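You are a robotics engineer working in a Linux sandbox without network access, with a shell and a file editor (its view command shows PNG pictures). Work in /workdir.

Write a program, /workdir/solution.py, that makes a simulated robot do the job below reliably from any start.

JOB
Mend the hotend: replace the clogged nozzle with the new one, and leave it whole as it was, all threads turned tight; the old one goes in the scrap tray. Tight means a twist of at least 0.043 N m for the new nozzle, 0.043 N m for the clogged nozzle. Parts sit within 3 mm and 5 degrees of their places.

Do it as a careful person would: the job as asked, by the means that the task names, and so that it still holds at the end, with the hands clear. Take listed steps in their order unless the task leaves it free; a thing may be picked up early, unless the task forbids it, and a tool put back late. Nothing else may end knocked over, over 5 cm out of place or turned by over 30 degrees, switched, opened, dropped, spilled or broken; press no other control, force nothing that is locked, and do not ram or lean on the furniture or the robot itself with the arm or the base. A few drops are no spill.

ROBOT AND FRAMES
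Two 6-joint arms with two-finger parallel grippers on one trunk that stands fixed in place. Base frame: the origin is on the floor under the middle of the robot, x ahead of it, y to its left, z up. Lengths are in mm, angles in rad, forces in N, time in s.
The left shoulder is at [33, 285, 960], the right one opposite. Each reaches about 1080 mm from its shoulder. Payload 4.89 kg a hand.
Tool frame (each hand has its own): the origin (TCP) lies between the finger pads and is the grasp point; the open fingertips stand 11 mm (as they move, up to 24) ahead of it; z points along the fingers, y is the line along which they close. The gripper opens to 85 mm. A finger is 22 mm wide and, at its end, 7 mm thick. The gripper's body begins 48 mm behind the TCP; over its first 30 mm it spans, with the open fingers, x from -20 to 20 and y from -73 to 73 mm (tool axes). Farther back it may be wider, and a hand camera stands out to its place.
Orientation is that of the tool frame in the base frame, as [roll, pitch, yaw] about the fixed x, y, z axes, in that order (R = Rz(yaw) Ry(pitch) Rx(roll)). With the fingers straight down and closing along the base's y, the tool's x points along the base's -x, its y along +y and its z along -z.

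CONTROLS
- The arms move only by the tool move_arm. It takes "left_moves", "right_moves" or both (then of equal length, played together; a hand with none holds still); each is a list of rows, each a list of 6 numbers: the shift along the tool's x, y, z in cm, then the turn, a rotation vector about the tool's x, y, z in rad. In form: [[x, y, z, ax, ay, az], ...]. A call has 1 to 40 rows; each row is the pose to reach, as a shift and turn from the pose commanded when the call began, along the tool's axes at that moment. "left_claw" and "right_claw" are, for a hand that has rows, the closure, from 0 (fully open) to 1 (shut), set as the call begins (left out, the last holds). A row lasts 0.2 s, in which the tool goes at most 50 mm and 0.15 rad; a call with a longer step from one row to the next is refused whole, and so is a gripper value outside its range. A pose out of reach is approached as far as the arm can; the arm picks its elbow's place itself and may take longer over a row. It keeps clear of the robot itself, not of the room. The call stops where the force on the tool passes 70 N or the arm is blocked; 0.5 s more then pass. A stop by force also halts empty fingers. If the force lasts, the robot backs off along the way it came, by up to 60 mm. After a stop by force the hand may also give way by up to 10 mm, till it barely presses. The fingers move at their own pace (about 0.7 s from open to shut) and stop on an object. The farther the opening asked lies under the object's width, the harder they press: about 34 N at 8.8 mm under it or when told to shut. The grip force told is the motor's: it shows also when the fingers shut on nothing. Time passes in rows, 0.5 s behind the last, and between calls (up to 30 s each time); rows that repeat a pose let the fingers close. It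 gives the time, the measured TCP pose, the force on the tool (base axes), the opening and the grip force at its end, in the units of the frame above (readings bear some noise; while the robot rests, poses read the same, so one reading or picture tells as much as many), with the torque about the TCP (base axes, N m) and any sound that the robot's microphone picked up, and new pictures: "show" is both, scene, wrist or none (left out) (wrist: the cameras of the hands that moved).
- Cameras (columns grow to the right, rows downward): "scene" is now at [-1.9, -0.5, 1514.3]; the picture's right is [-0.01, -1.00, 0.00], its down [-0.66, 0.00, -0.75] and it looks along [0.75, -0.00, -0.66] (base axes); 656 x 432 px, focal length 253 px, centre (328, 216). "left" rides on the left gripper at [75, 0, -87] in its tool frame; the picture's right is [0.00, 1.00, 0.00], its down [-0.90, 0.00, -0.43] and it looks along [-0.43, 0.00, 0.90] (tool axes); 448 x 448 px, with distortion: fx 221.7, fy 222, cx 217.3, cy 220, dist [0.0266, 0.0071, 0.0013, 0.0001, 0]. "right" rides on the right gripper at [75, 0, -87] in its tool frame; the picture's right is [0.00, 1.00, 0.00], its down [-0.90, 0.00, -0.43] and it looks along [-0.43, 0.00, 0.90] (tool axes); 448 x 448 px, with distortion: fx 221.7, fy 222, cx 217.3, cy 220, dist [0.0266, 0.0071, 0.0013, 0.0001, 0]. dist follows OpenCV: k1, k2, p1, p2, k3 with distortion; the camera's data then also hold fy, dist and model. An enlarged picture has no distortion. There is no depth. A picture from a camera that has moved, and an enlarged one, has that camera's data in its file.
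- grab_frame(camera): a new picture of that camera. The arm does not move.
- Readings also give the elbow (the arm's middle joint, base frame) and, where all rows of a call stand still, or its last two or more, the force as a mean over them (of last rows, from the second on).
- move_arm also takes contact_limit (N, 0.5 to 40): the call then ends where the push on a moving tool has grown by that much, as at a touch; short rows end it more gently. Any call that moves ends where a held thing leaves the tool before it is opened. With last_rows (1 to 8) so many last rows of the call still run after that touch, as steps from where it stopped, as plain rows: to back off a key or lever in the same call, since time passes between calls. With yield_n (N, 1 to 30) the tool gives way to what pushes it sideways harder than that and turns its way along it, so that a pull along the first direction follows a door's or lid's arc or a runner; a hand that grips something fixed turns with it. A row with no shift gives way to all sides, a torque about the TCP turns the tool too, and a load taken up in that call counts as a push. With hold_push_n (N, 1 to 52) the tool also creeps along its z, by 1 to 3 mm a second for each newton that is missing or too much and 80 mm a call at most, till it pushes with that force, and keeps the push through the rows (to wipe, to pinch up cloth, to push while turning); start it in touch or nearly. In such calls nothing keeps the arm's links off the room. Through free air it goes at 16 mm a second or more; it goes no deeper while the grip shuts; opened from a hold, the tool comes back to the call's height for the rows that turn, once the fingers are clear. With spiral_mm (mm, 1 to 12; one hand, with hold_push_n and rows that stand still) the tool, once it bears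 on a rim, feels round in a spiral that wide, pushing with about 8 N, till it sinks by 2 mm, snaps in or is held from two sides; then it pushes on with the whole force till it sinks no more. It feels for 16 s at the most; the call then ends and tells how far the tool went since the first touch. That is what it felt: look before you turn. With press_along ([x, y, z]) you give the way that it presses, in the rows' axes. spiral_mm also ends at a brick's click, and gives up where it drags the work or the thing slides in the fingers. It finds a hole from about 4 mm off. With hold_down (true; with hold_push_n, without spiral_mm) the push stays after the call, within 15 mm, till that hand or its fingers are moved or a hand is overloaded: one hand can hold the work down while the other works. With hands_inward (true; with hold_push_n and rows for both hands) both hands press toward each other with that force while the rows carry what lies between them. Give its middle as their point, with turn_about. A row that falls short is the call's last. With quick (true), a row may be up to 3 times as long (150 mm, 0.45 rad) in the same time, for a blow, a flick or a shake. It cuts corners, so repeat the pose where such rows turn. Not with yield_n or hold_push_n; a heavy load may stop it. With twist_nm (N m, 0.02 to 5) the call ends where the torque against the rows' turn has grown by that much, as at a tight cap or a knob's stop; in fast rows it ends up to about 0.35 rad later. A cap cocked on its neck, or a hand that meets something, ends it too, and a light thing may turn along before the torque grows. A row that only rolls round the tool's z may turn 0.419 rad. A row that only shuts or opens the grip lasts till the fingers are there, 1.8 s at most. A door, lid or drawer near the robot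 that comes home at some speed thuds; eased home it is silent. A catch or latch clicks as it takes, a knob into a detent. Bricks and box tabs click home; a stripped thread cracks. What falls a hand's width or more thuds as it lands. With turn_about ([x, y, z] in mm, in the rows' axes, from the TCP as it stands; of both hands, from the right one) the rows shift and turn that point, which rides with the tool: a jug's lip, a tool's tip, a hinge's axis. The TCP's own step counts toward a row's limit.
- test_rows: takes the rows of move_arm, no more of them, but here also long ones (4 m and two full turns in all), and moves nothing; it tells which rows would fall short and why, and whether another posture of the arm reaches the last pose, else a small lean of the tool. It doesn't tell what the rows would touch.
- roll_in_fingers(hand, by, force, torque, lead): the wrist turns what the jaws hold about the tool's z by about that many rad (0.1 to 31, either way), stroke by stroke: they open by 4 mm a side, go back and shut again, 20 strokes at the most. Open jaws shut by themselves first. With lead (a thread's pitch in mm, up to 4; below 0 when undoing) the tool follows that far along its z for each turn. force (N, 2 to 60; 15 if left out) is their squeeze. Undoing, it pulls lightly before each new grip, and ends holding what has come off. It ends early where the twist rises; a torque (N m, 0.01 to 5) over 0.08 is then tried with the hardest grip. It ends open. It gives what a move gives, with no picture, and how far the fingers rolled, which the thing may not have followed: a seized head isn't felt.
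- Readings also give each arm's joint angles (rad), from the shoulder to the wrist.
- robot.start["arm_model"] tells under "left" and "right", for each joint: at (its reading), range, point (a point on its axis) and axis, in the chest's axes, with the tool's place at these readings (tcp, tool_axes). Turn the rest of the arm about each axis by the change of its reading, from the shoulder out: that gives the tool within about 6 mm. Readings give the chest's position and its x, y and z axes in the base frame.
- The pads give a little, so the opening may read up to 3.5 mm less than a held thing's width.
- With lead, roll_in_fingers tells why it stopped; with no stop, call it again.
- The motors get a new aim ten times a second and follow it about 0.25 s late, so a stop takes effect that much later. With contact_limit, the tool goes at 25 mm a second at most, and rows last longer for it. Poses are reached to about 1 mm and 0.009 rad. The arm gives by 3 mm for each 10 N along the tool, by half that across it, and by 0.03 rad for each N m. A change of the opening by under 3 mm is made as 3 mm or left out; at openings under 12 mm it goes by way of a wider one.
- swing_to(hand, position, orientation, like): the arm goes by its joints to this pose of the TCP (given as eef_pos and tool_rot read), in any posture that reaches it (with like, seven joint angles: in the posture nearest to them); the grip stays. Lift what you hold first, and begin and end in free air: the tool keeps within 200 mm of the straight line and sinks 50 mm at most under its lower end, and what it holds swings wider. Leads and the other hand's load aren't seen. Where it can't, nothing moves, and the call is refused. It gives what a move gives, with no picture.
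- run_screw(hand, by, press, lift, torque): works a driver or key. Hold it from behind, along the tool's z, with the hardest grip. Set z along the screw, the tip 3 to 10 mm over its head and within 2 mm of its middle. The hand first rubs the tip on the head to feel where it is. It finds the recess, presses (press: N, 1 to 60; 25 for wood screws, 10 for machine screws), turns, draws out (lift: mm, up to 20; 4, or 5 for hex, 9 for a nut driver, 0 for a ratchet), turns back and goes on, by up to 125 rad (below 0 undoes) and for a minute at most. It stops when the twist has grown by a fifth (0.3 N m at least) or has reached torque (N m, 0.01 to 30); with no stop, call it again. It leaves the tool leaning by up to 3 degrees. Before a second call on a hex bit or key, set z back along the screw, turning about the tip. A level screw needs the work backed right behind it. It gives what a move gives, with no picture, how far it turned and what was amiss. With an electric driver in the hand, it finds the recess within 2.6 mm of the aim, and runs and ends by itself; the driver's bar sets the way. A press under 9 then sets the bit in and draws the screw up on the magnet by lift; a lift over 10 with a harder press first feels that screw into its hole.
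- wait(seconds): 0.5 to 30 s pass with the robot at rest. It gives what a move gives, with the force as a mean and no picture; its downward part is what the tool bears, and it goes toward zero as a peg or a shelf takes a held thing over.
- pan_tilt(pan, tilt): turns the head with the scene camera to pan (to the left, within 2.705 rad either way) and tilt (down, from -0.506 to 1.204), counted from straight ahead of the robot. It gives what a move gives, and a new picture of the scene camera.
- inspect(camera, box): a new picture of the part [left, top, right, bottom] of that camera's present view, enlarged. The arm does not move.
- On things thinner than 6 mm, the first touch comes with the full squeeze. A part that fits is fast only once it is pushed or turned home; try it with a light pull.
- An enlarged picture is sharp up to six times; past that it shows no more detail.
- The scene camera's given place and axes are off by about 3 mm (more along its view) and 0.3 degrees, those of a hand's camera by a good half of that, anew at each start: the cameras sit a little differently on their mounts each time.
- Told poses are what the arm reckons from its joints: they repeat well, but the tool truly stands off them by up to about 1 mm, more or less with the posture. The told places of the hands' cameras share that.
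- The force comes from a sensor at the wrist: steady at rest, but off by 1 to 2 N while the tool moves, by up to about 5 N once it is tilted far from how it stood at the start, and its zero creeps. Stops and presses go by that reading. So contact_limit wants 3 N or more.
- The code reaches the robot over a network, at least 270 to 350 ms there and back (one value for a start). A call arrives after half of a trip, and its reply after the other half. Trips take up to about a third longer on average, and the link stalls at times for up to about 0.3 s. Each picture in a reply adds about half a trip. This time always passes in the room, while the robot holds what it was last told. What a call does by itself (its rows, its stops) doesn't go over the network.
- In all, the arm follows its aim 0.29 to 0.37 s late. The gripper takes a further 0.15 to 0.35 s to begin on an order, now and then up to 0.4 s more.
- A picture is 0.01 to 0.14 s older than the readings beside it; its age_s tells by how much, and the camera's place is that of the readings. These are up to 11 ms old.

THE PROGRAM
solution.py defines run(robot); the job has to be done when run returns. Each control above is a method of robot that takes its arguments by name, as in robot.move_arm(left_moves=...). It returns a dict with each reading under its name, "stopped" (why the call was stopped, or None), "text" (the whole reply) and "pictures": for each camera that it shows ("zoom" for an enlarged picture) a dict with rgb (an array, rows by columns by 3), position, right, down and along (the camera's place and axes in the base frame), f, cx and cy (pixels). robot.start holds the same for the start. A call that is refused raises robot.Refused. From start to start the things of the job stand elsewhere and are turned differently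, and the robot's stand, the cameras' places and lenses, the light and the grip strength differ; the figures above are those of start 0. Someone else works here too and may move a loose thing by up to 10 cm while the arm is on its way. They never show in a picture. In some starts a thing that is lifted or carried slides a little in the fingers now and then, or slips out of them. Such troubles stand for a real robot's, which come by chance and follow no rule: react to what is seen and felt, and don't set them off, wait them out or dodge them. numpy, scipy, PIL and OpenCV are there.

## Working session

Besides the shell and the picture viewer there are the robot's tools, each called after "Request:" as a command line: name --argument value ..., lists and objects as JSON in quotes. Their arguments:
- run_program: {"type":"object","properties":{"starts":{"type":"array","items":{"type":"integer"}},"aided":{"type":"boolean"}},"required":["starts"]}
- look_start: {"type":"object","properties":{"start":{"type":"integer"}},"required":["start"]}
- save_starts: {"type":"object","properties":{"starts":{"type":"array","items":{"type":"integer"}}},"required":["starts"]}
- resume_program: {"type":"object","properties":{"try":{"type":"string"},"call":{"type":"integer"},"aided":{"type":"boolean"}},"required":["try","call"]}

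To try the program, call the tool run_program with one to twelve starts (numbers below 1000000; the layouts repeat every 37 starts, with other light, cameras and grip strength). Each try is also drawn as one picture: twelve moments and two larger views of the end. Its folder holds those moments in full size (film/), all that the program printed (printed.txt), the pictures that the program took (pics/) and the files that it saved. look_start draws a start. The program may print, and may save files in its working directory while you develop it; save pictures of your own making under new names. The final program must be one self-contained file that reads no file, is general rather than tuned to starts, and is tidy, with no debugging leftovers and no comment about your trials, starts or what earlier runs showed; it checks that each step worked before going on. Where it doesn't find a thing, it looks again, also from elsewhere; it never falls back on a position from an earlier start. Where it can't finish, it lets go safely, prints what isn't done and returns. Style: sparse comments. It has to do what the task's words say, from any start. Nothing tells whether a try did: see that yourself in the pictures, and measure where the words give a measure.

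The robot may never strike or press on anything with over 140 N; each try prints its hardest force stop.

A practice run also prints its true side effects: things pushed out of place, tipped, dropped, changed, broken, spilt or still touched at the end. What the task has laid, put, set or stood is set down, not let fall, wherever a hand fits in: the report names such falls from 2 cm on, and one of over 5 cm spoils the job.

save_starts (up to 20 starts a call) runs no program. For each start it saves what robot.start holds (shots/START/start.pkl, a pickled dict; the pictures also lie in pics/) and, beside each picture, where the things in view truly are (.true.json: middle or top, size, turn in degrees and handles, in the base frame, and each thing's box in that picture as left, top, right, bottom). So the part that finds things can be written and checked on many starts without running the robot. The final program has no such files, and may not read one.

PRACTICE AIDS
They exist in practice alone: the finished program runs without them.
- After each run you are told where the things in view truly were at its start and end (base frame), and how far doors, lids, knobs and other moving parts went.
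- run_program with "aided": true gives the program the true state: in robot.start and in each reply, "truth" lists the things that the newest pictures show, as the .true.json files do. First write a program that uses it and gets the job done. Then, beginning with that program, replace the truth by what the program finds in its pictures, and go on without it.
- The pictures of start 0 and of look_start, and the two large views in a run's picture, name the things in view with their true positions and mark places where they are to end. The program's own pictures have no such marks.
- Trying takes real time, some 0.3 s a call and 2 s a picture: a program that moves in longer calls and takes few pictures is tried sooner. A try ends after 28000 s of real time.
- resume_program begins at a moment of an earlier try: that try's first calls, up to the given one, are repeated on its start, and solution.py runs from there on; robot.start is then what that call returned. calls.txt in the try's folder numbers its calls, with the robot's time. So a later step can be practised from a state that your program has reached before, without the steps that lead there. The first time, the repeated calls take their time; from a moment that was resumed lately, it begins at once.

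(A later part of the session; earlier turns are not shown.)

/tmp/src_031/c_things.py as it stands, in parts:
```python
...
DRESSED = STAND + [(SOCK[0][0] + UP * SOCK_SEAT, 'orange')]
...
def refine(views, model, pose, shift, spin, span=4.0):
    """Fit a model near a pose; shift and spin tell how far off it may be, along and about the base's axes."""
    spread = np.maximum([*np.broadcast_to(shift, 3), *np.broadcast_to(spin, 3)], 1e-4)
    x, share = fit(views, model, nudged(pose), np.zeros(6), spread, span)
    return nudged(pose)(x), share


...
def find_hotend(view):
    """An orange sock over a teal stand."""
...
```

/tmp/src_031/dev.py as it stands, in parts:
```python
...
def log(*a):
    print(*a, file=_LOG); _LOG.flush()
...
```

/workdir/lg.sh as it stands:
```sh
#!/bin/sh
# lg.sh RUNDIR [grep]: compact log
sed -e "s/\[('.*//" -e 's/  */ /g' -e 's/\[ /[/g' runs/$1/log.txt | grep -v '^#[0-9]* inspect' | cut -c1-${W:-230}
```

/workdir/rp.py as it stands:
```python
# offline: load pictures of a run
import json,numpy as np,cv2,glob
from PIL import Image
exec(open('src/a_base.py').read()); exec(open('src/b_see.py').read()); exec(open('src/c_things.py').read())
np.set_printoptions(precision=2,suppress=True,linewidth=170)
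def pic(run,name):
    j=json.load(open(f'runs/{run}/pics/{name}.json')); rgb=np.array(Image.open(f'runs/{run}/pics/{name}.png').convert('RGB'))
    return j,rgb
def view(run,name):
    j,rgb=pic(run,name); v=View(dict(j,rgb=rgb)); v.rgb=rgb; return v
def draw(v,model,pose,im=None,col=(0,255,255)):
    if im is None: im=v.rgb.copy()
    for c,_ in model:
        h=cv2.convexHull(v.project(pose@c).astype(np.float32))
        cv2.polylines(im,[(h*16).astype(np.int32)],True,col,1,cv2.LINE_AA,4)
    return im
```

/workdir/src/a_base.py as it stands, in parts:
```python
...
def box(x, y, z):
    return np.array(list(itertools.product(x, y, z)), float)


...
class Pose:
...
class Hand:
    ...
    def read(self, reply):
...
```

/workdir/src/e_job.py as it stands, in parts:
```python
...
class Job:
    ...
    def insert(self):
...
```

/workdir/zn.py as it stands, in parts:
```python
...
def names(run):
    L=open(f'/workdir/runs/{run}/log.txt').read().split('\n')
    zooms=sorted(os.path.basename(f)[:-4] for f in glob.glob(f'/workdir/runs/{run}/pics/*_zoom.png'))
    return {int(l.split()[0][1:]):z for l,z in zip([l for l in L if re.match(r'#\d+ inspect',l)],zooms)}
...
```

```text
truly, parts that move: brown mailer left front ear turns from 90 (shut) to 0 (open) degrees: -0 at the start, -0 to -0 on the way, -0 at the end; brown mailer left inner wall turns from 90 (shut) to 0 (open) degrees: 0 at the start, 0 to 0 on the way, 0 at the end; brown mailer left wall top turns from 90 (shut) to 0 (open) degrees: 0 at the start, 0 to 0 on the way, 0 at the end; brown mailer left outer wall turns from 90 (shut) to 0 (open) degrees: -0 at the start, -0 to -0 on the way, -0 at the end; brown mailer front wall turns from 90 (shut) to 0 (open) degrees: 0 at the start, 0 to 0 on the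 way, 0 at the end; brown mailer left back ear turns from 90 (shut) to 0 (open) degrees: 0 at the start, 0 to 0 on the way, 0 at the end; brown mailer right front ear turns from 90 (shut) to 0 (open) degrees: -0 at the start, -0 to -0 on the way, -0 at the end; brown mailer right outer wall turns from 90 (shut) to 0 (open) degrees: -0 at the start, -0 to -0 on the way, -0 at the end
The hotend is mended.

start 326: the program ran to its end; ended at 556 s after 119 calls; force stops 0; side effects: none; picture: runs/033_start326/film.png
truly, at the start (base frame, mm): new nozzle middle [693.0, -70.0, 746.0], turned 99.0 degrees; silicone sock middle [773.0, -152.0, 811.0], turned -90.0 degrees; scrap top [906.0, -106.0, 744.0], turned -36.0 degrees; brown mailer left front ear middle [654.0, -574.0, 741.0], turned to -0.0 degrees (shut 90.0, open 0.0); bearing pack middle [733.0, -402.0, 748.0], turned -6.0 degrees; brown mailer left inner wall middle [734.0, -500.0, 741.0], turned to 0.0 degrees (shut 90.0, open 0.0); brown mailer left wall top middle [734.0, -532.0, 741.0], turned to 0.0 degrees (shut 90.0, open 0.0); brown mailer left outer wall middle [734.0, -564.0, 741.0], turned to -0.0 degrees (shut 90.0, open 0.0); brown mailer front wall middle [653.0, -682.0, 741.0], turned to 0.0 degrees (shut 90.0, open 0.0); brown mailer left back ear middle [814.0, -574.0, 741.0], turned to 0.0 degrees (shut 90.0, open 0.0); brown mailer middle [734.0, -682.0, 741.0], turned -90.0 degrees; brown mailer back wall middle [816.0, -682.0, 741.0], turned to -0.0 degrees (shut 90.0, open 0.0); brown mailer left lid wing middle [896.0, -584.0, 741.0], turned to 0.0 degrees (shut 90.0, open 0.0)
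truly, at the end (base frame, mm): new nozzle middle [773.0, -152.0, 807.0], turned -117.0 degrees; silicone sock middle [773.0, -152.0, 811.0], turned -90.0 degrees; scrap top [906.0, -105.0, 744.0], turned -36.0 degrees; brown mailer left front ear middle [654.0, -574.0, 741.0], turned to -0.0 degrees (shut 90.0, open 0.0); brown mailer front wall middle [653.0, -682.0, 741.0], turned to 0.0 degrees (shut 90.0, open 0.0); brown mailer left outer wall middle [734.0, -564.0, 741.0], turned to -0.0 degrees (shut 90.0, open 0.0); brown mailer left wall top middle [734.0, -532.0, 741.0], turned to 0.0 degrees (shut 90.0, open 0.0); brown mailer left inner wall middle [734.0, -500.0, 741.0], turned to 0.0 degrees (shut 90.0, open 0.0); brown mailer middle [734.0, -682.0, 741.0], turned -90.0 degrees; brown mailer right front ear middle [654.0, -790.0, 741.0], turned to -0.0 degrees (shut 90.0, open 0.0); bearing pack middle [733.0, -402.0, 748.0], turned -6.0 degrees; brown mailer left back ear middle [814.0, -574.0, 741.0], turned to 0.0 degrees (shut 90.0, open 0.0); brown mailer right outer wall middle [734.0, -800.0, 741.0], turned to -0.0 degrees (shut 90.0, open 0.0)
truly, parts that move: brown mailer left front ear turns from 90 (shut) to 0 (open) degrees: -0 at the start, -0 to -0 on the way, -0 at the end; brown mailer left inner wall turns from 90 (shut) to 0 (open) degrees: 0 at the start, 0 to 0 on the way, 0 at the end; brown mailer left wall top turns from 90 (shut) to 0 (open) degrees: 0 at the start, 0 to 0 on the way, 0 at the end; brown mailer left outer wall turns from 90 (shut) to 0 (open) degrees: -0 at the start, -0 to -0 on the way, -0 at the end; brown mailer front wall turns from 90 (shut) to 0 (open) degrees: 0 at the start, 0 to 0 on the way, 0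 at the end; brown mailer left back ear turns from 90 (shut) to 0 (open) degrees: 0 at the start, 0 to 0 on the way, 0 at the end; brown mailer back wall turns from 90 (shut) to 0 (open) degrees: -0 at the start, -0 to -0 on the way, -0 at the end; brown mailer left lid wing turns from 90 (shut) to 0 (open) degrees: 0 at the start, 0 to 0 on the way, 0 at the end
The hotend is mended.

start 327: the program ran to its end; ended at 564 s after 123 calls; force stops 0; side effects: none; picture: runs/033_start327/film.png
truly, at the start (base frame, mm): silicone sock middle [823.0, -52.0, 811.0], turned -90.0 degrees; scrap top [914.0, -163.0, 744.0], turned -57.0 degrees; bearing pack middle [783.0, -302.0, 748.0], turned -6.0 degrees; brown mailer left front ear middle [704.0, -474.0, 741.0], turned to -0.0 degrees (shut 90.0, open 0.0); brown mailer left inner wall middle [784.0, -400.0, 741.0], turned to 0.0 degrees (shut 90.0, open 0.0)
truly, at the end (base frame, mm): new nozzle middle [823.0, -52.0, 807.0], turned -144.0 degrees; silicone sock middle [823.0, -52.0, 811.0], turned -90.0 degrees; scrap top [914.0, -163.0, 744.0], turned -57.0 degrees; brown mailer front wall middle [703.0, -582.0, 741.0], turned to 0.0 degrees (shut 90.0, open 0.0); brown mailer left front ear middle [704.0, -474.0, 741.0], turned to -0.0 degrees (shut 90.0, open 0.0); brown mailer right front ear middle [704.0, -690.0, 741.0], turned to -0.0 degrees (shut 90.0, open 0.0); brown mailer middle [784.0, -582.0, 741.0], turned -90.0 degrees; brown mailer left outer wall middle [784.0, -464.0, 741.0], turned to -0.0 degrees (shut 90.0, open 0.0); brown mailer right outer wall middle [784.0, -700.0, 741.0], turned to -0.0 degrees (shut 90.0, open 0.0); brown mailer left wall top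 middle [784.0, -432.0, 741.0], turned to 0.0 degrees (shut 90.0, open 0.0); brown mailer right wall top middle [784.0, -732.0, 741.0], turned to 0.0 degrees (shut 90.0, open 0.0); brown mailer left inner wall middle [784.0, -400.0, 741.0], turned to 0.0 degrees (shut 90.0, open 0.0)
truly, parts that move: brown mailer left front ear turns from 90 (shut) to 0 (open) degrees: -0 at the start, -0 to -0 on the way, -0 at the end; brown mailer left inner wall turns from 90 (shut) to 0 (open) degrees: 0 at the start, 0 to 0 on the way, 0 at the end; brown mailer front wall turns from 90 (shut) to 0 (open) degrees: 0 at the start, 0 to 0 on the way, 0 at the end; brown mailer right front ear turns from 90 (shut) to 0 (open) degrees: -0 at the start, -0 to -0 on the way, -0 at the end; brown mailer left outer wall turns from 90 (shut) to 0 (open) degrees: -0 at the start, -0 to -0 on the way, -0 at the end; brown mailer right outer wall turns from 90 (shut) to 0 (open) degrees: -0 at the start, -0 to -0 on the way, -0 at the end; brown mailer left back ear turns from 90 (shut) to 0 (open) degrees: 0 at the start, 0 to 0 on the way, 0 at the end; brown mailer left lid wing turns from 90 (shut) to 0 (open) degrees: 0 at the start, 0 to 0 on the way, 0 at the end
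put_sock_on: the sock was not taken
The hotend is mended.

start 328: the program ran to its end; ended at 529 s after 117 calls; force stops 0; side effects: none; picture: runs/033_start328/film.png
truly, at the start (base frame, mm): new nozzle middle [830.0, -175.0, 746.0], turned -154.0 degrees; silicone sock middle [773.0, -102.0, 811.0], turned -90.0 degrees; scrap top [933.0, -35.0, 744.0], turned 72.0 degrees; bearing pack middle [733.0, -352.0, 748.0], turned -6.0 degrees; brown mailer left inner wall middle [734.0, -450.0, 741.0], turned to 0.0 degrees (shut 90.0, open 0.0); brown mailer left front ear middle [654.0, -524.0, 741.0], turned to -0.0 degrees (shut 90.0, open 0.0); brown mailer left wall top middle [734.0, -482.0, 741.0], turned to 0.0 degrees (shut 90.0, open 0.0); brown mailer left outer wall middle [734.0, -514.0, 741.0], turned to -0.0 degrees (shut 90.0, open 0.0)
truly, at the end (base frame, mm): new nozzle middle [773.0, -102.0, 807.0], turned -109.0 degrees; silicone sock middle [773.0, -102.0, 811.0], turned -90.0 degrees; scrap top [933.0, -35.0, 744.0], turned 72.0 degrees; brown mailer left front ear middle [654.0, -524.0, 741.0], turned to -0.0 degrees (shut 90.0, open 0.0); brown mailer front wall middle [653.0, -632.0, 741.0], turned to 0.0 degrees (shut 90.0, open 0.0); brown mailer right front ear middle [654.0, -740.0, 741.0], turned to -0.0 degrees (shut 90.0, open 0.0); brown mailer left outer wall middle [734.0, -514.0, 741.0], turned to -0.0 degrees (shut 90.0, open 0.0); brown mailer middle [734.0, -632.0, 741.0], turned -90.0 degrees; brown mailer left wall top middle [734.0, -482.0, 741.0], turned to 0.0 degrees (shut 90.0, open 0.0); brown mailer left inner wall middle [734.0, -450.0, 741.0], turned to 0.0 degrees (shut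 90.0, open 0.0); brown mailer right outer wall middle [734.0, -750.0, 741.0], turned to -0.0 degrees (shut 90.0, open 0.0); bearing pack middle [733.0, -352.0, 748.0], turned -6.0 degrees; brown mailer right wall top middle [734.0, -782.0, 741.0], turned to 0.0 degrees (shut 90.0, open 0.0); brown mailer left back ear middle [814.0, -524.0, 741.0], turned to 0.0 degrees (shut 90.0, open 0.0); brown mailer back wall middle [816.0, -632.0, 741.0], turned to -0.0 degrees (shut 90.0, open 0.0); brown mailer right inner wall middle [734.0, -814.0, 741.0], turned to 0.0 degrees (shut 90.0, open 0.0)
truly, parts that move: brown mailer left inner wall turns from 90 (shut) to 0 (open) degrees: 0 at the start, 0 to 0 on the way, 0 at the end; brown mailer left front ear turns from 90 (shut) to 0 (open) degrees: -0 at the start, -0 to -0 on the way, -0 at the end; brown mailer left wall top turns from 90 (shut) to 0 (open) degrees: 0 at the start, 0 to 0 on the way, 0 at the end; brown mailer left outer wall turns from 90 (shut) to 0 (open) degrees: -0 at the start, -0 to -0 on the way, -0 at the end; brown mailer front wall turns from 90 (shut) to 0 (open) degrees: 0 at the start, 0 to 0 on the way, 0 at the end; brown mailer right front ear turns from 90 (shut) to 0 (open) degrees: -0 at the start, -0 to -0 on the way, -0 at the end; brown mailer right outer wall turns from 90 (shut) to 0 (open) degrees: -0 at the start, -0 to -0 on the way, -0 at the end; brown mailer right wall top turns from 90 (shut) to 0 (open) degrees: 0 at the start, 0 to 0 on the way, 0 at the end
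The hotend is mended.

start 329: the program ran to its end; ended at 510 s after 102 calls; force stops 0; side effects: none; picture: runs/033_start329/film.png
truly, at the start (base frame, mm): new nozzle middle [679.0, -34.0, 746.0], turned -12.0 degrees; silicone sock middle [823.0, -52.0, 811.0], turned -90.0 degrees; scrap top [918.0, -185.0, 744.0], turned -71.0 degrees; brown mailer left front ear middle [704.0, -474.0, 741.0], turned to -0.0 degrees (shut 90.0, open 0.0); brown mailer left wall top middle [784.0, -432.0, 741.0], turned to 0.0 degrees (shut 90.0, open 0.0); brown mailer left outer wall middle [784.0, -464.0, 741.0], turned to -0.0 degrees (shut 90.0, open 0.0); brown mailer left inner wall middle [784.0, -400.0, 741.0], turned to 0.0 degrees (shut 90.0, open 0.0); brown mailer front wall middle [703.0, -582.0, 741.0], turned to 0.0 degrees (shut 90.0, open 0.0); bearing pack middle [783.0, -302.0, 748.0], turned -6.0 degrees; brown mailer middle [784.0, -582.0, 741.0], turned -90.0 degrees; brown mailer left back ear middle [864.0, -474.0, 741.0], turned to 0.0 degrees (shut 90.0, open 0.0); brown mailer back wall middle [866.0, -582.0, 741.0], turned to -0.0 degrees (shut 90.0, open 0.0); brown mailer right front ear middle [704.0, -690.0, 741.0], turned to -0.0 degrees (shut 90.0, open 0.0); brown mailer right outer wall middle [784.0, -700.0, 741.0], turned to -0.0 degrees (shut 90.0, open 0.0); brown mailer left lid wing middle [946.0, -484.0, 741.0], turned to 0.0 degrees (shut 90.0, open 0.0); brown mailer right wall top middle [784.0, -732.0, 741.0], turned to 0.0 degrees (shut 90.0, open 0.0)
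truly, at the end (base frame, mm): new nozzle middle [823.0, -52.0, 807.0], turned -134.0 degrees; silicone sock middle [823.0, -52.0, 811.0], turned -90.0 degrees; scrap top [918.0, -185.0, 744.0], turned -71.0 degrees; brown mailer front wall middle [703.0, -582.0, 741.0], turned to 0.0 degrees (shut 90.0, open 0.0); brown mailer left front ear middle [704.0, -474.0, 741.0], turned to -0.0 degrees (shut 90.0, open 0.0); brown mailer right front ear middle [704.0, -690.0, 741.0], turned to -0.0 degrees (shut 90.0, open 0.0); brown mailer middle [784.0, -582.0, 741.0], turned -90.0 degrees; brown mailer left outer wall middle [784.0, -464.0, 741.0], turned to -0.0 degrees (shut 90.0, open 0.0); brown mailer right outer wall middle [784.0, -700.0, 741.0], turned to -0.0 degrees (shut 90.0, open 0.0); brown mailer left wall top middle [784.0, -432.0, 741.0], turned to 0.0 degrees (shut 90.0, open 0.0); brown mailer right wall top middle [784.0, -732.0, 741.0], turned to 0.0 degrees (shut 90.0, open 0.0); brown mailer left inner wall middle [784.0, -400.0, 741.0], turned to 0.0 degrees (shut 90.0, open 0.0)
truly, parts that move: brown mailer left front ear turns from 90 (shut) to 0 (open) degrees: -0 at the start, -0 to -0 on the way, -0 at the end; brown mailer left wall top turns from 90 (shut) to 0 (open) degrees: 0 at the start, 0 to 0 on the way, 0 at the end; brown mailer left outer wall turns from 90 (shut) to 0 (open) degrees: -0 at the start, -0 to -0 on the way, -0 at the end; brown mailer left inner wall turns from 90 (shut) to 0 (open) degrees: 0 at the start, 0 to 0 on the way, 0 at the end; brown mailer front wall turns from 90 (shut) to 0 (open) degrees: 0 at the start, 0 to 0 on the way, 0 at the end; brown mailer left back ear turns from 90 (shut) to 0 (open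) degrees: 0 at the start, 0 to 0 on the way, 0 at the end; brown mailer back wall turns from 90 (shut) to 0 (open) degrees: -0 at the start, -0 to -0 on the way, -0 at the end; brown mailer right front ear turns from 90 (shut) to 0 (open) degrees: -0 at the start, -0 to -0 on the way, -0 at the end
The hotend is mended.

start 334: the program ran to its end; ended at 558 s after 120 calls; force stops 0; side effects: none; picture: runs/033_start334/film.png
truly, at the start (base frame, mm): new nozzle middle [1006.0, 69.0, 746.0], turned 155.0 degrees; silicone sock middle [823.0, -152.0, 811.0], turned -90.0 degrees; scrap top [953.0, -292.0, 744.0], turned -114.0 degrees; bearing pack middle [783.0, -402.0, 748.0], turned -6.0 degrees; brown mailer left inner wall middle [784.0, -500.0, 741.0], turned to 0.0 degrees (shut 90.0, open 0.0); brown mailer left wall top middle [784.0, -532.0, 741.0], turned to 0.0 degrees (shut 90.0, open 0.0); brown mailer left front ear middle [704.0, -574.0, 741.0], turned to -0.0 degrees (shut 90.0, open 0.0); brown mailer left outer wall middle [784.0, -564.0, 741.0], turned to -0.0 degrees (shut 90.0, open 0.0); brown mailer left back ear middle [864.0, -574.0, 741.0], turned to 0.0 degrees (shut 90.0, open 0.0); scrap tray middle [953.0, -292.0, 751.0], turned -114.0 degrees; brown mailer front wall middle [703.0, -682.0, 741.0], turned to 0.0 degrees (shut 90.0, open 0.0); brown mailer middle [784.0, -682.0, 741.0], turned -90.0 degrees; brown mailer left lid wing middle [946.0, -584.0, 741.0], turned to 0.0 degrees (shut 90.0, open 0.0)
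truly, at the end (base frame, mm): new nozzle middle [823.0, -152.0, 807.0], turned -139.0 degrees; silicone sock middle [823.0, -152.0, 811.0], turned -90.0 degrees; scrap top [953.0, -292.0, 744.0], turned -114.0 degrees; brown mailer left front ear middle [704.0, -574.0, 741.0], turned to -0.0 degrees (shut 90.0, open 0.0); brown mailer front wall middle [703.0, -682.0, 741.0], turned to 0.0 degrees (shut 90.0, open 0.0); brown mailer left outer wall middle [784.0, -564.0, 741.0], turned to -0.0 degrees (shut 90.0, open 0.0); brown mailer left wall top middle [784.0, -532.0, 741.0], turned to 0.0 degrees (shut 90.0, open 0.0); brown mailer left inner wall middle [784.0, -500.0, 741.0], turned to 0.0 degrees (shut 90.0, open 0.0); brown mailer right front ear middle [704.0, -790.0, 741.0], turned to -0.0 degrees (shut 90.0, open 0.0); brown mailer middle [784.0, -682.0, 741.0], turned -90.0 degrees; bearing pack middle [783.0, -402.0, 748.0], turned -6.0 degrees
truly, parts that move: brown mailer left inner wall turns from 90 (shut) to 0 (open) degrees: 0 at the start, 0 to 0 on the way, 0 at the end; brown mailer left wall top turns from 90 (shut) to 0 (open) degrees: 0 at the start, 0 to 0 on the way, 0 at the end; brown mailer left front ear turns from 90 (shut) to 0 (open) degrees: -0 at the start, -0 to -0 on the way, -0 at the end; brown mailer left outer wall turns from 90 (shut) to 0 (open) degrees: -0 at the start, -0 to -0 on the way, -0 at the end; brown mailer left back ear turns from 90 (shut) to 0 (open) degrees: 0 at the start, 0 to 0 on the way, 0 at the end; brown mailer front wall turns from 90 (shut) to 0 (open) degrees: 0 at the start, 0 to 0 on the way, 0 at the end; brown mailer left lid wing turns from 90 (shut) to 0 (open) degrees: 0 at the start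, 0 to 0 on the way, 0 at the end; brown mailer right front ear turns from 90 (shut) to 0 (open) degrees: -0 at the start, -0 to -0 on the way, -0 at the end
The hotend is mended.
```

```bash
cd /workdir; grep -l leant runs/033*/log.txt; for s in 319 324; do echo == $s; W=200 ./lg.sh 033_start$s | sed -n '1,/lift_sock/p' | grep -E "fit (measure|find_b|find_h)|TROUBLE|measure_sock|overview" | head -34; done; for s in 322 327; do echo == $s; W=200 ./lg.sh 033_start$s | sed -n '/nozzle_height/,/push_sock/p' | grep -vE "nozzle_height|route"| head -24; done
```

```text
== 319
 fit find_bench<attempt [6] [811.3 -43.8 740. ] moved [1.5 0.3 -0. ] turn 0.9 share 0.78
#7 17 L face<overview<find_bench [789.6 88.4 976.7] F [-0.4 0.2 -0.5] tz 0.0 o 85.2 0.0 
#12 28 R face<overview<find_bench [808.5 -168. 982.6] F [0.9 0. 0.5] tz 0.01 o 85.2 0.0 
 fit find_bench<attempt [13] [812.3 -53.6 739.8] moved [1. -9.8 -0.2] turn 0.3 share 0.34
#16 33 R travel<measure_sock<find_bench [811.7 -54. 869.1] F [-0.2 -0.2 -0.1] tz 0.01 o 85.2 0.0 
 fit measure_sock<find_bench [17] [815.5 -52.5 810.7] moved [3.2 1. -0.3] turn 0.5 share 0.3
!! TROUBLE ('the sock on the hotend is not made out',) measure_sock<find_bench<attempt
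 fit find_bench<attempt [24] [811.5 -43.8 740. ] moved [1.6 0.4 -0. ] turn 0.9 share 0.79
#25 53 L face<overview<find_bench [791.1 88.4 980.4] F [-0.3 0.2 -0.8] tz -0.04 o 85.2 0.0 
#30 65 R face<overview<find_bench [809.1 -168.8 981.8] F [0.7 -0.1 1. ] tz 0.0 o 85.2 0.2 
 fit find_bench<attempt [31] [812.5 -53.5 739.8] moved [1. -9.8 -0.2] turn 0.8 share 0.28
#34 69 R travel<measure_sock<find_bench [813.4 -53.8 868.7] F [-1.3 -0.3 -0.1] tz 0.0 o 85.2 0.0 
 fit measure_sock<find_bench [35] [822.5 -52.4 810.6] moved [10. 1.1 -0.4] turn 0.3 share 1.0
#36 79 R travel<measure_sock<find_bench [822.3 -53.1 868.6] F [-0.5 0.6 0.5] tz 0.0 o 85.2 0.0 
 fit measure_sock<find_bench [37] [823. -52.9 811.9] moved [0.5 -0.5 1.2] turn 0.1 share 0.98
#38 84 R travel<measure_sock<find_bench [822.9 -52.3 870.4] F [0.4 0.6 -0.1] tz 0.01 o 85.2 0.1 
 fit measure_sock<find_bench [39] [823.4 -52.9 811.7] moved [0.4 -0. -0.2] turn 0.0 share 1.0
== 324
 fit find_bench<attempt [6] [835.6 -46.5 740. ] moved [1.5 0.2 -0. ] turn 0.3 share 0.77
#7 16 L face<overview<find_bench [812.9 83.1 977.5] F [-0.3 0.1 0. ] tz -0.01 o 85.2 0.0 
#12 28 R face<overview<find_bench [833.5 -171. 983.7] F [0.1 0.3 0. ] tz -0.01 o 85.2 0.0 
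 fit find_bench<attempt [13] [835.3 -53.6 739.9] moved [-0.3 -7.1 -0.1] turn 1.5 share 0.24
#16 32 R travel<measure_sock<find_bench [835.2 -53.5 868.8] F [0.3 0.2 -0.1] tz -0.02 o 85.2 0.1 
 fit measure_sock<find_bench [17] [837.2 -52. 811. ] moved [1.9 1.6 -0.1] turn 0.3 share 0.15
!! TROUBLE ('the sock on the hotend is not made out',) measure_sock<find_bench<attempt
 fit find_bench<attempt [24] [835.6 -46.5 740. ] moved [1.6 0. -0. ] turn 0.6 share 0.75
#25 52 L face<overview<find_bench [812.2 83.3 979.3] F [-0.9 0.3 -0.5] tz -0.03 o 85.2 0.1 
#30 64 R face<overview<find_bench [834.1 -170.8 985.4] F [-0.1 0.4 -0.1] tz -0.02 o 85.2 0.0 
 fit find_bench<attempt [31] [836.2 -53.9 739.9] moved [0.5 -7.4 -0.1] turn 2.0 share 0.22
#34 68 R travel<measure_sock<find_bench [835.7 -54. 868.9] F [-0.4 0.3 0.4] tz 0.02 o 85.2 0.0 
 fit measure_sock<find_bench [35] [834.2 -52. 811.2] moved [-2. 1.9 0.1] turn 1.6 share 0.2
!! TROUBLE ('the sock on the hotend is not made out',) measure_sock<find_bench<attempt
 fit find_bench<attempt [42] [835.6 -46.5 740. ] moved [1.5 -0. -0. ] turn 0.4 share 0.76
#43 88 L face<overview<find_bench [814.8 85.1 980. ] F [-0.6 0.2 -0.2] tz -0.01 o 85.2 0.0 
#48 99 R face<overview<find_bench [834.4 -171.5 984.8] F [0.1 0.5 0. ] tz 0.0 o 85.2 0.1 
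 fit find_bench<attempt [49] [823.6 -53.5 739.4] moved [-12. -6.9 -0.6] turn 0.6 share 0.78
#52 103 R travel<measure_sock<find_bench [824.4 -53.8 868.9] F [-0.8 0. 0.1] tz 0.01 o 85.2 0.0 
 fit measure_sock<find_bench [53] [823.1 -52. 810.5] moved [-0.5 1.5 -0.1] turn 0.6 share 1.0
#54 113 R travel<measure_sock<find_bench [822.7 -52.1 868.6] F [-0.6 0.4 -0.3] tz 0.01 o 85.2 0.1 
 fit measure_sock<find_bench [55] [822.7 -51.2 811.3] moved [-0.3 0.8 0.8] turn 0.0 share 1.0
#56 118 R travel<measure_sock<find_bench [823. -51.3 869.4] F [-0.4 0.3 -0.1] tz 0.01 o 85.2 0.1 
 fit measure_sock<find_bench [57] [822.2 -52.1 811.5] moved [-0.6 -0.9 0.2] turn 0.0 share 1.0
== 322
#97 480 R face<spot_sock<lift_sock [847.6 -210.9 825. ] F [0.1 0. 0. ] tz 0.01 o 59.8 0.0 
 fit fit_sock<sock_candidates [98] [850. -208.6 751.2] moved [0.4 -0.2 -0.3] turn 0.2 share 1.0
 fit hole_seen<spot_sock [98] [849.9 -208.6 751.3] moved [-0.1 -0. 0.1] turn 0.0 share 1.0
#99 483 R travel<lift_sock<put_sock_on [850.2 -208.5 809.9] F [-0.3 -0.3 0.2] tz 0.03 o 44.6 0.1 
#100 486 R approach<lift_sock<put_sock_on [849.9 -208.4 766.9] F [0.1 -0.5 -0.2] tz 0.04 o 44.6 0.0 
#101 488 R grip<lift_sock<put_sock_on [849.9 -208.4 767. ] F [0. -0.7 0. ] tz 0.03 o 20.9 0.1 
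!! TROUBLE ('the sock was not taken',) lift_sock<put_sock_on<attempt
#102 wait recover<attempt 
#103 494 R recover<attempt [849.8 -208.1 806.8] F [0.2 -0.4 -0.7] tz 0.0 o 20.9 0.1 
#104 496 R face<spot_sock<lift_sock [847.1 -210.1 824.8] F [0.3 -0.3 -1. ] tz 0.0 o 59.8 0.1 
#106 501 R face<sightings<spot_sock [824.7 -229.4 938.3] F [1. 1. -0.1] tz 0.03 o 59.8 0.1 
 fit fit_sock<sock_candidates [107] [860.1 -258.7 751.4] moved [-0. 0.1 -0.1] turn 10.6 share 1.0
 fit fit_sock<sock_candidates [107] [860.1 -258.7 751.4] moved [-0. 0.1 -0.1] turn 33.1 share 1.0
 fit fit_sock<sock_candidates [107] [859.6 -258.3 752.7] moved [-0.5 0.5 -0. ] turn 10.3 share 0.97
 fit fit_sock<sock_candidates [107] [859.9 -258.3 752.7] moved [-0.3 0.5 -0. ] turn 33.7 share 0.97
 fit fit_sock<sock_candidates [107] [859.1 -257.9 754.7] moved [-1. 0.9 0. ] turn 10.4 share 0.98
 fit fit_sock<sock_candidates [107] [859.5 -257.6 754.7] moved [-0.7 1.2 0. ] turn 33.5 share 0.97
#108 507 R face<spot_sock<lift_sock [857.4 -259. 825.5] F [0.2 -0.6 0.4] tz 0.01 o 59.8 0.0 
 fit fit_sock<sock_candidates [109] [858.4 -258.2 751.2] moved [0.3 -0.4 -0.3] turn 10.6 share 0.92
 fit fit_sock<sock_candidates [109] [858.4 -258.2 751.2] moved [0.3 -0.4 -0.3] turn 34.3 share 0.91
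 fit hole_seen<spot_sock [109] [858.3 -258.2 751.3] moved [-0.1 -0.1 0.2] turn 0.0 share 1.0
#110 509 R travel<lift_sock<put_sock_on [858.9 -258.8 809. ] F [-0.3 -0.4 -0.2] tz 0.02 o 44.3 0.0 
#111 513 R approach<lift_sock<put_sock_on [858.3 -258. 767.5] F [-0.2 -0.2 -0.1] tz 0.02 o 44.3 0.1 
#112 515 R grip<lift_sock<put_sock_on [858.3 -258. 767.7] F [-0.1 -0.5 0.2] tz 0.02 o 21.6 2.9 
== 327
#80 438 R face<spot_sock<lift_sock [742.6 -168. 823.3] F [-0.7 0.1 0.2] tz 0.01 o 59.7 0.0 
 fit fit_sock<sock_candidates [81] [744. -165.2 749.9] moved [0.4 -0.3 -0.2] turn 0.3 share 0.92
 fit hole_seen<spot_sock [81] [743.9 -165.3 750.1] moved [-0.1 -0.1 0.2] turn 0.0 share 1.0
#82 441 R travel<lift_sock<put_sock_on [743.9 -165.1 807.7] F [0.6 -0.2 0.6] tz 0.01 o 44.6 0.1 
#83 444 R approach<lift_sock<put_sock_on [744.5 -164.9 766.2] F [-0.1 -0.3 0.4] tz 0.02 o 44.6 0.1 
#84 446 R grip<lift_sock<put_sock_on [744.5 -164.9 766.2] F [-0.3 -0.1 0.6] tz 0.01 o 20.5 0.1 
!! TROUBLE ('the sock was not taken',) lift_sock<put_sock_on<attempt
#85 wait recover<attempt 
#86 452 R recover<attempt [744. -165.1 806.1] F [-0.8 -0.2 -0.3] tz 0.02 o 20.5 0.1 
#87 454 R face<spot_sock<lift_sock [741.6 -166.7 823.9] F [0.4 0.3 -0.2] tz 0.0 o 59.7 0.1 
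#89 459 R face<sightings<spot_sock [720.7 -189.1 936.8] F [-0.3 -0.1 -1.9] tz -0.02 o 59.7 0.0 
 fit fit_sock<sock_candidates [90] [834.5 -125.4 750. ] moved [0.2 -0. -0.1] turn 15.7 share 0.98
 fit fit_sock<sock_candidates [90] [834.5 -125.4 750. ] moved [0.2 -0. -0.1] turn 28.4 share 0.95
 fit fit_sock<sock_candidates [90] [833.5 -125.4 751.3] moved [-0.8 -0.1 -0. ] turn 14.9 share 0.98
 fit fit_sock<sock_candidates [90] [833.9 -125.7 751.3] moved [-0.4 -0.3 -0. ] turn 28.9 share 0.98
 fit fit_sock<sock_candidates [90] [832.5 -125.6 753.3] moved [-1.9 -0.2 0. ] turn 18.5 share 0.95
 fit fit_sock<sock_candidates [90] [832.8 -125.9 753.3] moved [-1.5 -0.5 0. ] turn 26.1 share 0.97
#91 463 R face<spot_sock<lift_sock [827.4 -154.6 818.1] F [-0.4 -0.3 -0.9] tz -0.01 o 59.7 0.1 
 fit fit_sock<sock_candidates [92] [833.8 -126. 749.9] moved [0.1 -0.4 -0.2] turn 17.0 share 0.99
 fit fit_sock<sock_candidates [92] [833.8 -126. 749.9] moved [0.1 -0.4 -0.2] turn 27.9 share 0.99
 fit fit_sock<sock_candidates [92] [832.4 -125.7 753.2] moved [-1.4 0. -0.2] turn 27.3 share 0.87
 fit hole_seen<spot_sock [92] [833.7 -126.1 750.1] moved [-0.1 -0.1 0.2] turn 0.0 share 1.0
#93 472 R travel<lift_sock<put_sock_on [839.9 -128.3 810.9] F [-0.2 -0.2 -1.4] tz 0.02 o 44.6 0.1 
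#94 476 R approach<lift_sock<put_sock_on [840.4 -128. 768.4] F [-0.3 0.3 -0.4] tz 0.04 o 44.6 0.1 
```

```bash
cd /workdir; sed -n 70,180p src/c_things.py; cat src/b_see.py; cat zn.py
```

```text
def spun(points, angles):
    return np.array([points @ turn(UP, angle).T for angle in angles])


def find_hotend(view):
    """An orange sock over a teal stand."""
    stand = np.array([(x, y, PLATE_TOP) for x in (-26, -10) for y in (-30, 30)] + [(-26, 0, PLATE_TOP)])
    around = np.array([heading(a) * 75 for a in np.arange(12) * np.pi / 6])
    best = None, 0.8
    for middle, area in view.blobs('orange'):
        foot = view.ground(middle, TABLE_HEIGHT + SOCK_SEAT) * [1, 1, 0] + UP * TABLE_HEIGHT
        if 300 < area / view.scale(foot) ** 2 < 1600:
            score = mean_colour(view, 'teal', foot + stand, 0) + min(mean_colour(view, 'table', foot + around, 0), 0.4)
            best = max(best, (Pose(foot, np.eye(3)), score), key=lambda pair: pair[1])
    return best[0]


def find_tray(views, middle, reach):
    """The place of the tray within reach of middle, a point on the table, or None."""
    cell = 3.0
    ticks = np.arange(-reach - 75, reach + 76, cell)
    grid = middle + UP * (TRAY_RIM - 4) + lattice(ticks, ticks)
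    seen = np.array([view.colour('steel', grid) for view in views])
    steel = (np.nansum(seen - 0.5, 0) / np.maximum(np.isfinite(seen).sum(0), 1)).astype(np.float32)
    patch = lattice(*[np.arange(-75, 76, cell)] * 2)
    best = None, 0.6
    for angle in np.arange(0, np.pi, 5 * DEG):
        outside = (abs(patch @ turn(UP, angle)) - [55, 42.5, np.inf]).max(-1)
        inner, ring = outside < -2, (outside > 3) & (outside < 14)
        score = cv2.matchTemplate(steel, (inner / inner.sum() - ring / ring.sum()).astype(np.float32), cv2.TM_CCORR)
        i, j = np.unravel_index(score.argmax(), score.shape)
        if score[i, j] > best[1]:
            best = upright([*(middle + [i * cell - reach, j * cell - reach, 0]), angle]), score[i, j]
    return best[0] and refine(views, TRAY, best[0], (3, 3, 0), (0, 0, 0.06), 5)[0]


def nozzle_candidates(view, kind, table):
    """Patches that look like a lying nozzle, as pairs of a score and a pose."""
    colour, metal = (name for _, name in NOZZLES[kind][:2])
    angles = np.arange(0, 2 * np.pi, 10 * DEG)
    collar, beside, thread, tip, tube = (spun(points, angles) for points in (
        box((-3, 0, 3), (-4.5, 0, 4.5), [0]), np.vstack([box((-3, 3), (-11, 11), [0]), box((-9, 9), (-7, 7), [0])]),
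        box((7, 9, 11), (-1, 1), [0]), box((-6.5, -8), [0], [0]), box((15, 19, 23), [0], [0])))
    found = []
    for middle, area in view.blobs(colour):
        point = view.ground(middle, table + COLLAR_RADIUS)
        if not 35 < area / view.scale(point) ** 2 < 330:
            continue
        points = point + box((-2, 0, 2), (-2, 0, 2), [0])[:, None, None]
        score = sum(weight * mean_colour(view, name, points + part, 0.3) for weight, name, part in (
            (1, colour, collar), (-1, colour, beside), (0.5, metal, thread), (0.3, metal, tip), (0.3, 'steel', tube)))
        i, j = np.unravel_index(score.argmax(), score.shape)
        found.append((score[i, j], lying([*points[i, 0, 0], angles[j], 0])))
    return [pair for pair in found if pair[0] > 1.0]


def fit_nozzle(view, kind, guess, floor):
    """The pose of a nozzle near the guess, lying either way round or standing on an end, and how well it fits."""
    way, fits = bearing(guess.R[:, 2]), []
    for height, angles, spread in ((COLLAR_RADIUS, (way, 0), (0.3, 0.06)),
                                   (COLLAR_RADIUS, (way + np.pi, 0), (0.3, 0.06)),
                                   (TUBE_END, (0, -1.56), (1e-4, 1e-4)),
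                                   (8, (0, 1.56), (1e-4, 1e-4))):
        point = view.ground(view.project(guess.p), floor + height)
        x, share = fit([view], NOZZLES[kind], lying, [*point, *angles], [5, 5, 0.7, *spread])
        fits.append((lying(x), share))
    return max(fits, key=second)


def stands(nozzle):
    return abs(nozzle.R[2, 2]) > 0.5


def resting_sock(rest):
    """The pose of the sock that rests on the origin with these axes."""
    return Pose(UP * (abs(rest[2]) @ SOCK_SIZE) / 2, rest)


def fit_sock(views, point, floor):
    """How well the sock's outline fits near a point, on whichever side it rests, and that pose."""
    fits = []
    for rest, yaw in itertools.product(map(resting_sock, SOCK_RESTS[:3]), np.arange(4) * np.pi / 4):
        x, share = fit(views, SOCK, lambda x: upright(x) @ rest, [*point[:2], floor, yaw], [5, 5, 0.5, 0.5], 5)
        fits.append((share, upright(x) @ rest))
    share, pose = max(fits, key=first)
    return (share, pose) if share > 0.75 else refine(views, SOCK, pose, 2, 0.15)[::-1]


def sock_candidates(view, floor):
    """Orange patches of the sock's size and shape, as pairs of how well it fits and its pose."""
    points = []
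    for middle, area in view.blobs('orange'):
        point = view.ground(middle, floor + 11)
        if 300 < area / view.scale(point) ** 2 < 1400 and all(np.linalg.norm(point - other) > 4 for other in points):
            points.append(point)
    return [pair for pair in (fit_sock([view], point, floor) for point in points) if pair[0] > 0.45]


def hole_seen(view, sock):
    """How clearly a picture shows a hole in a plain face where this pose has the sock's top."""
    if unit(view.place.p - sock.p) @ sock.R[:, 2] < 0.2:
        return 0.0
    sock, share = refine([view], SOCK_HOLE, sock, 1, 0, 1.5)
    face = np.log(sample(view.planes[0], view.project(sock @ lathe((10.25, 5.5), (10.25, 7))), 1))
    return share - np.ptp(np.percentile(face, (10, 90)))


# ---------------------------------------------------------------- pictures

def ramp(value, low, high):
    return np.clip((value - low) / (high - low), 0, 1)


def sample(image, pixels, outside=0.0):
    return map_coordinates(image, np.moveaxis(pixels, -1, 0)[::-1], order=1, cval=outside)


class View(Lens):
    """A picture, sorted into colours."""

    def __init__(self, picture):
        super().__init__(*Lens.data(picture))
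        self.screens = Boxes()
        rgb = cv2.GaussianBlur(picture['rgb'].astype(np.float32), (0, 0), 0.8)
        self.planes = np.moveaxis(rgb + 10, -1, 0).copy()
        u, v = np.log(self.planes[::2] / self.planes[1])
        greenish = (abs(u + v + 0.37) < 0.12) & (abs(v - u + 0.22) < 0.25) & (rgb[..., 1] > 60)
        cast = np.median(np.append((v - u + 0.17)[greenish], np.zeros(3000))) / 2
        u, v = u + cast, v - cast
        red, teal = ramp(u + v, 0.3, 0.7), ramp(v - u, 0.0, 0.14) * ramp(-u, 0.1, 0.2)
        brass = ramp(-v, 0.42, 0.65) * (1 - red)
        light = self.planes.max(0)
        around = cv2.morphologyEx(light, cv2.MORPH_CLOSE, self.square(18))
        dark = ramp(around / light, 1.35, 1.8) * ramp(-light, -75, -55) * (1 - red)
        table = ramp(-u - v, 0.17, 0.27) * ramp(v - u, -0.5, -0.38) * (1 - teal) * ramp(rgb[..., 1], 25, 35)
        self.masks = dict(red=red, teal=teal, brass=brass, dark=dark, table=table, orange=brass * ramp(u, 0.3, 0.5),
                          steel=(1 - table) * (1 - teal) * (1 - brass) * ramp(-u - v, -0.9, -0.7))

    def square(self, width):
        """A kernel that covers about that width on the table."""
        side = 2 * int(np.clip(width / 2 * self.scale(self.ground(self.size / 2, TABLE_HEIGHT)), 1, 70)) + 1
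        return np.ones((side, side), np.uint8)

    def shows(self, points):
        pixels = self.project(points)
        inside = np.all((pixels > 2) & (pixels < self.size - 3), axis=-1)
        return inside & ((points - self.place.p) @ self.place.R[:, 2] > 20) & ~self.screens.hide(self.place.p, points)

    def colour(self, name, points):
        """How much the points have that colour; NaN for those out of sight."""
        flat = points.reshape(-1, 3)
        values = np.where(self.shows(flat), sample(self.masks[name], self.project(flat)), np.nan)
        return values.reshape(points.shape[:-1])

    def blobs(self, name):
        """Middle and area of each patch of a colour, both with and without its thin parts."""
        mask = (self.masks[name] > 0.5).astype(np.uint8)
        for patches in (mask, cv2.morphologyEx(mask, cv2.MORPH_OPEN, self.square(4.5))):
            _, _, stats, middles = cv2.connectedComponentsWithStats(patches)
            yield from zip(middles[1:], stats[1:, cv2.CC_STAT_AREA])

    def bare(self, points):
        """Which of the points lie in front of the open table top."""
        table = cv2.erode((self.masks['table'] > 0.5).astype(np.uint8), None)
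        _, labels, stats, _ = cv2.connectedComponentsWithStats(table)
        large = (stats[:, cv2.CC_STAT_AREA] > labels.size / 200) & (np.arange(len(stats)) > 0)
        return sample(cv2.dilate(large[labels].astype(np.float32), None), self.project(points)) > 0.5

    def outline(self, corners, count):
        """Points round the silhouette of a convex solid, and the outward normals there in the picture."""
        pixels = self.project(corners)
        ring = cv2.convexHull(pixels.astype(np.float32), returnPoints=False)[:, 0]
        after = np.roll(ring, -1)
        side = pixels[after] - pixels[ring]
        length = np.hypot(*side.T) + 1e-9
        normals = side[:, ::-1] * [1, -1] / length[:, None]
        ends = np.cumsum(length)
        along = (np.arange(count) + 0.5) / count * ends[-1]
        i = np.searchsorted(ends, along)
        rest = ((ends[i] - along) / length[i])[:, None]
        return corners[ring[i]] * rest + corners[after[i]] * (1 - rest), normals[i], (pixels[ring], normals)

    def edges(self, model, pose, span):
        """For points of the model's outline: the point, the nearest edge within span, its normal and strength."""
        scale = self.scale(pose.p)
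        offsets = np.linspace(-1, 1, 21) * max(span * scale, 3.0)
        outlines = [self.outline(pose @ corners, 60) for corners, _ in model]
        found = []
        for k, ((points, normals, _), (_, name)) in enumerate(zip(outlines, model)):
            pixels, keep = self.project(points), self.shows(points)
            for _, _, (ring, outward) in outlines[:k] + outlines[k + 1:]:
                keep &= ((pixels[:, None] - ring) * outward).sum(-1).max(1) > 0.3 * scale
            probes = pixels[:, None] + normals[:, None] * offsets[:, None]
            gap = normals[:, None] * max(offsets[1] - offsets[0], 1.2)
            if name:
                drop = sample(self.masks[name], probes - gap) - sample(self.masks[name], probes + gap)
            else:
                inner, outer = (np.array([sample(plane, probes + g) for plane in self.planes]) for g in (-gap, gap))
                drop = np.linalg.norm(inner - outer, axis=0)
                drop = drop / (drop + 0.15 * inner.mean((0, 2))[:, None] + 1)
            best = np.argmax(drop * (1 - 0.4 * (offsets / offsets[-1]) ** 2), axis=1)
            near = np.maximum(drop, 1e-3) ** 3 * (abs(np.arange(21) - best[:, None]) <= 3)
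            edge = pixels + normals * (near @ offsets / near.sum(1))[:, None]
            strength = ramp(drop[np.arange(len(best)), best], 0.1, 0.35)
            found.append(np.column_stack([pose.inverse() @ points, edge, normals, strength])[keep])
        return np.split(np.vstack(found), [3, 5, 7], axis=1)


def fit(views, model, place, start, spread, span=4.0):
    """Move a model, a list of convex solids with their colours, until its outline lies on edges.

    place turns the parameters into a pose; spread is how far each may be from start.
    Gives the parameters and the share of the outline in sight that has found its edge.
    """
    start, spread = np.array(start, float), np.array(spread, float)
    x = start.copy()
    for span in np.geomspace(span, 0.7, 6):
        matches = [view.edges(model, place(x), span) for view in views]
        strength = np.concatenate([m[3][:, 0] for m in matches])
        if len(strength) < 12:
            return start, 0.0
        grain = np.repeat([0.2 + 0.7 / view.scale(place(x).p) for view in views], [len(m[0]) for m in matches])

        def misfit(x):
            pose = place(x)
            return np.concatenate([((view.project(pose @ local) - edge) * normal).sum(1) / view.scale(pose.p)
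                                   for view, (local, edge, normal, _) in zip(views, matches)])

        for _ in range(3):
            error = misfit(x)
            slopes = np.column_stack([(misfit(x + d) - error) * 1e3 for d in np.diag(spread) * 1e-3])
            weight = strength / (1 + (error / np.maximum(grain, span / 3)) ** 2) / grain ** 2 / 4
            x -= spread * np.linalg.solve(slopes.T * weight @ slopes + np.eye(len(x)),
                                          slopes.T * weight @ error + (x - start) / spread)
    return x, float(np.mean(strength * (abs(misfit(x)) < 1.5 * grain)))


# map my call numbers to zoom picture names
import re,glob,os
def names(run):
    L=open(f'/workdir/runs/{run}/log.txt').read().split('\n')
    zooms=sorted(os.path.basename(f)[:-4] for f in glob.glob(f'/workdir/runs/{run}/pics/*_zoom.png'))
    return {int(l.split()[0][1:]):z for l,z in zip([l for l in L if re.match(r'#\d+ inspect',l)],zooms)}
if __name__=='__main__':
    import sys; n=names(sys.argv[1]); print(*[f'runs/{sys.argv[1]}/pics/{n[int(a)]}.png' for a in sys.argv[2:]])
```

```bash
cd /workdir; cat > /tmp/t9.py <<'E'
import sys,re,os,time; sys.path.insert(0,'/workdir'); os.chdir('/workdir')
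from rp import *
import zn
rows=[]
for f in sorted(glob.glob('runs/0[23]*/log.txt')):
    run=f.split('/')[1]
    if int(run[:3])<24: continue
    T=open(f).read()
    m=re.findall(r'fit find_bench<attempt \[(\d+)\] \[([^\]]*)\]',T)
    s=re.findall(r'fit measure_sock<find_bench \[\d+\] \[([^\]]*)\].*share ([\d.]+)',T)
    if len(m)<2 or not s: continue
    p=np.array(s[-1][0].split(),float); true=np.array([round((p[0]-23)/50)*50+23,round((p[1]+2)/50)*50-2,740.])
    seen=np.array(m[0][1].split(),float); N=zn.names(run)
    v=view(run,N[int(m[1][0])]); seenp=Pose(seen,np.eye(3))
    old,so=refine([v],DRESSED,seenp,(10,10,1),(0,0,.3),10)
    fh=find_hotend(v)
    t=time.time()
    new,sn=max((refine([v],DRESSED,g,(10,10,1),(0,0,.3),10) for g in (fh or seenp,*(seenp+d for d in box((-12,0,12),(-12,0,12),[0])))),key=second)
    t=time.time()-t
    one,s1=refine([v],DRESSED,fh or seenp,(10,10,1),(0,0,.3),10)
    e=lambda q: np.linalg.norm((q-true)[:2]) if q is not None else np.nan
    rows.append((e(seen),e(old.p),so,e(fh and fh.p),e(one.p),s1,e(new.p),sn,t))
    if rows[-1][0]>8 or max(rows[-1][1],rows[-1][4],rows[-1][6])>4 or fh is None: print(run,np.array(rows[-1]))
R=np.array(rows); print(len(R)); print('scene old share blob one share multi share t'); print(np.nanmax(R,0)); print(np.nanmedian(R,0)); print(np.nanmin(R,0))
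E
python3 /tmp/t9.py
```

```text
024_start25 [9.26 3.68 0.46 4.11 3.78 0.45 3.8  0.49 0.08]
024_start30 [3.36 2.   0.41  nan 2.   0.41 2.06 0.5  0.08]
024_start32 [8.3  0.73 0.8  0.83 0.76 0.8  0.81 0.8  0.08]
025_start22 [6.03 4.09 0.67 5.53 4.17 0.66 4.09 0.67 0.08]
025_start5 [9.53 3.15 0.54 1.3  3.13 0.54 3.06 0.54 0.08]
026_start22 [5.97 4.36 0.68 5.64 4.47 0.68 4.36 0.68 0.08]
026_start5 [9.63 2.74 0.53 0.97 2.73 0.53 2.63 0.54 0.08]
026_start7 [10.01  2.92  0.57  4.47  3.16  0.57  3.19  0.57  0.08]
027_start22 [6.03 4.21 0.65 5.53 4.32 0.64 4.35 0.66 0.07]
028_start112 [9.01 1.4  0.68 1.81 1.36 0.68 1.22 0.7  0.08]
028_start124 [2.77 1.76 0.48  nan 1.76 0.48 1.76 0.48 0.08]
028_start127 [8.05 0.27 0.69 0.63 0.27 0.69 0.37 0.69 0.07]
032_start309 [9.14 1.32 0.52 0.21 1.29 0.53 1.27 0.53 0.08]
032_start311 [8.24 2.04 0.78 3.11 2.01 0.78 1.97 0.79 0.08]
032_start316 [2.35 5.29 0.72 4.63 5.34 0.72 5.34 0.72 0.08]
032_start317 [10.91  4.66  0.54  5.19  4.81  0.49  4.66  0.54  0.08]
033_start319 [14.29 11.25  0.34  2.44  1.78  0.58  1.69  0.6   0.08]
033_start321 [9.   0.9  0.68 0.73 0.97 0.68 1.05 0.69 0.08]
033_start322 [9.36 1.68 0.38 0.89 1.63 0.38 2.75 0.38 0.08]
033_start323 [8.71 1.59 0.78 1.34 1.56 0.78 1.53 0.78 0.08]
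033_start324 [13.75 11.91  0.23  4.44  3.15  0.78  3.17  0.78  0.08]
033_start328 [10.12  1.88  0.56  0.56  1.83  0.56  1.83  0.57  0.08]
63
scene old share blob one share multi share t
[14.29 11.91  0.8   5.64  5.34  0.8   5.34  0.8   0.08]
[5.77 2.07 0.57 2.04 2.09 0.58 2.06 0.59 0.08]
[0.73 0.2  0.23 0.21 0.22 0.38 0.27 0.38 0.07]
```

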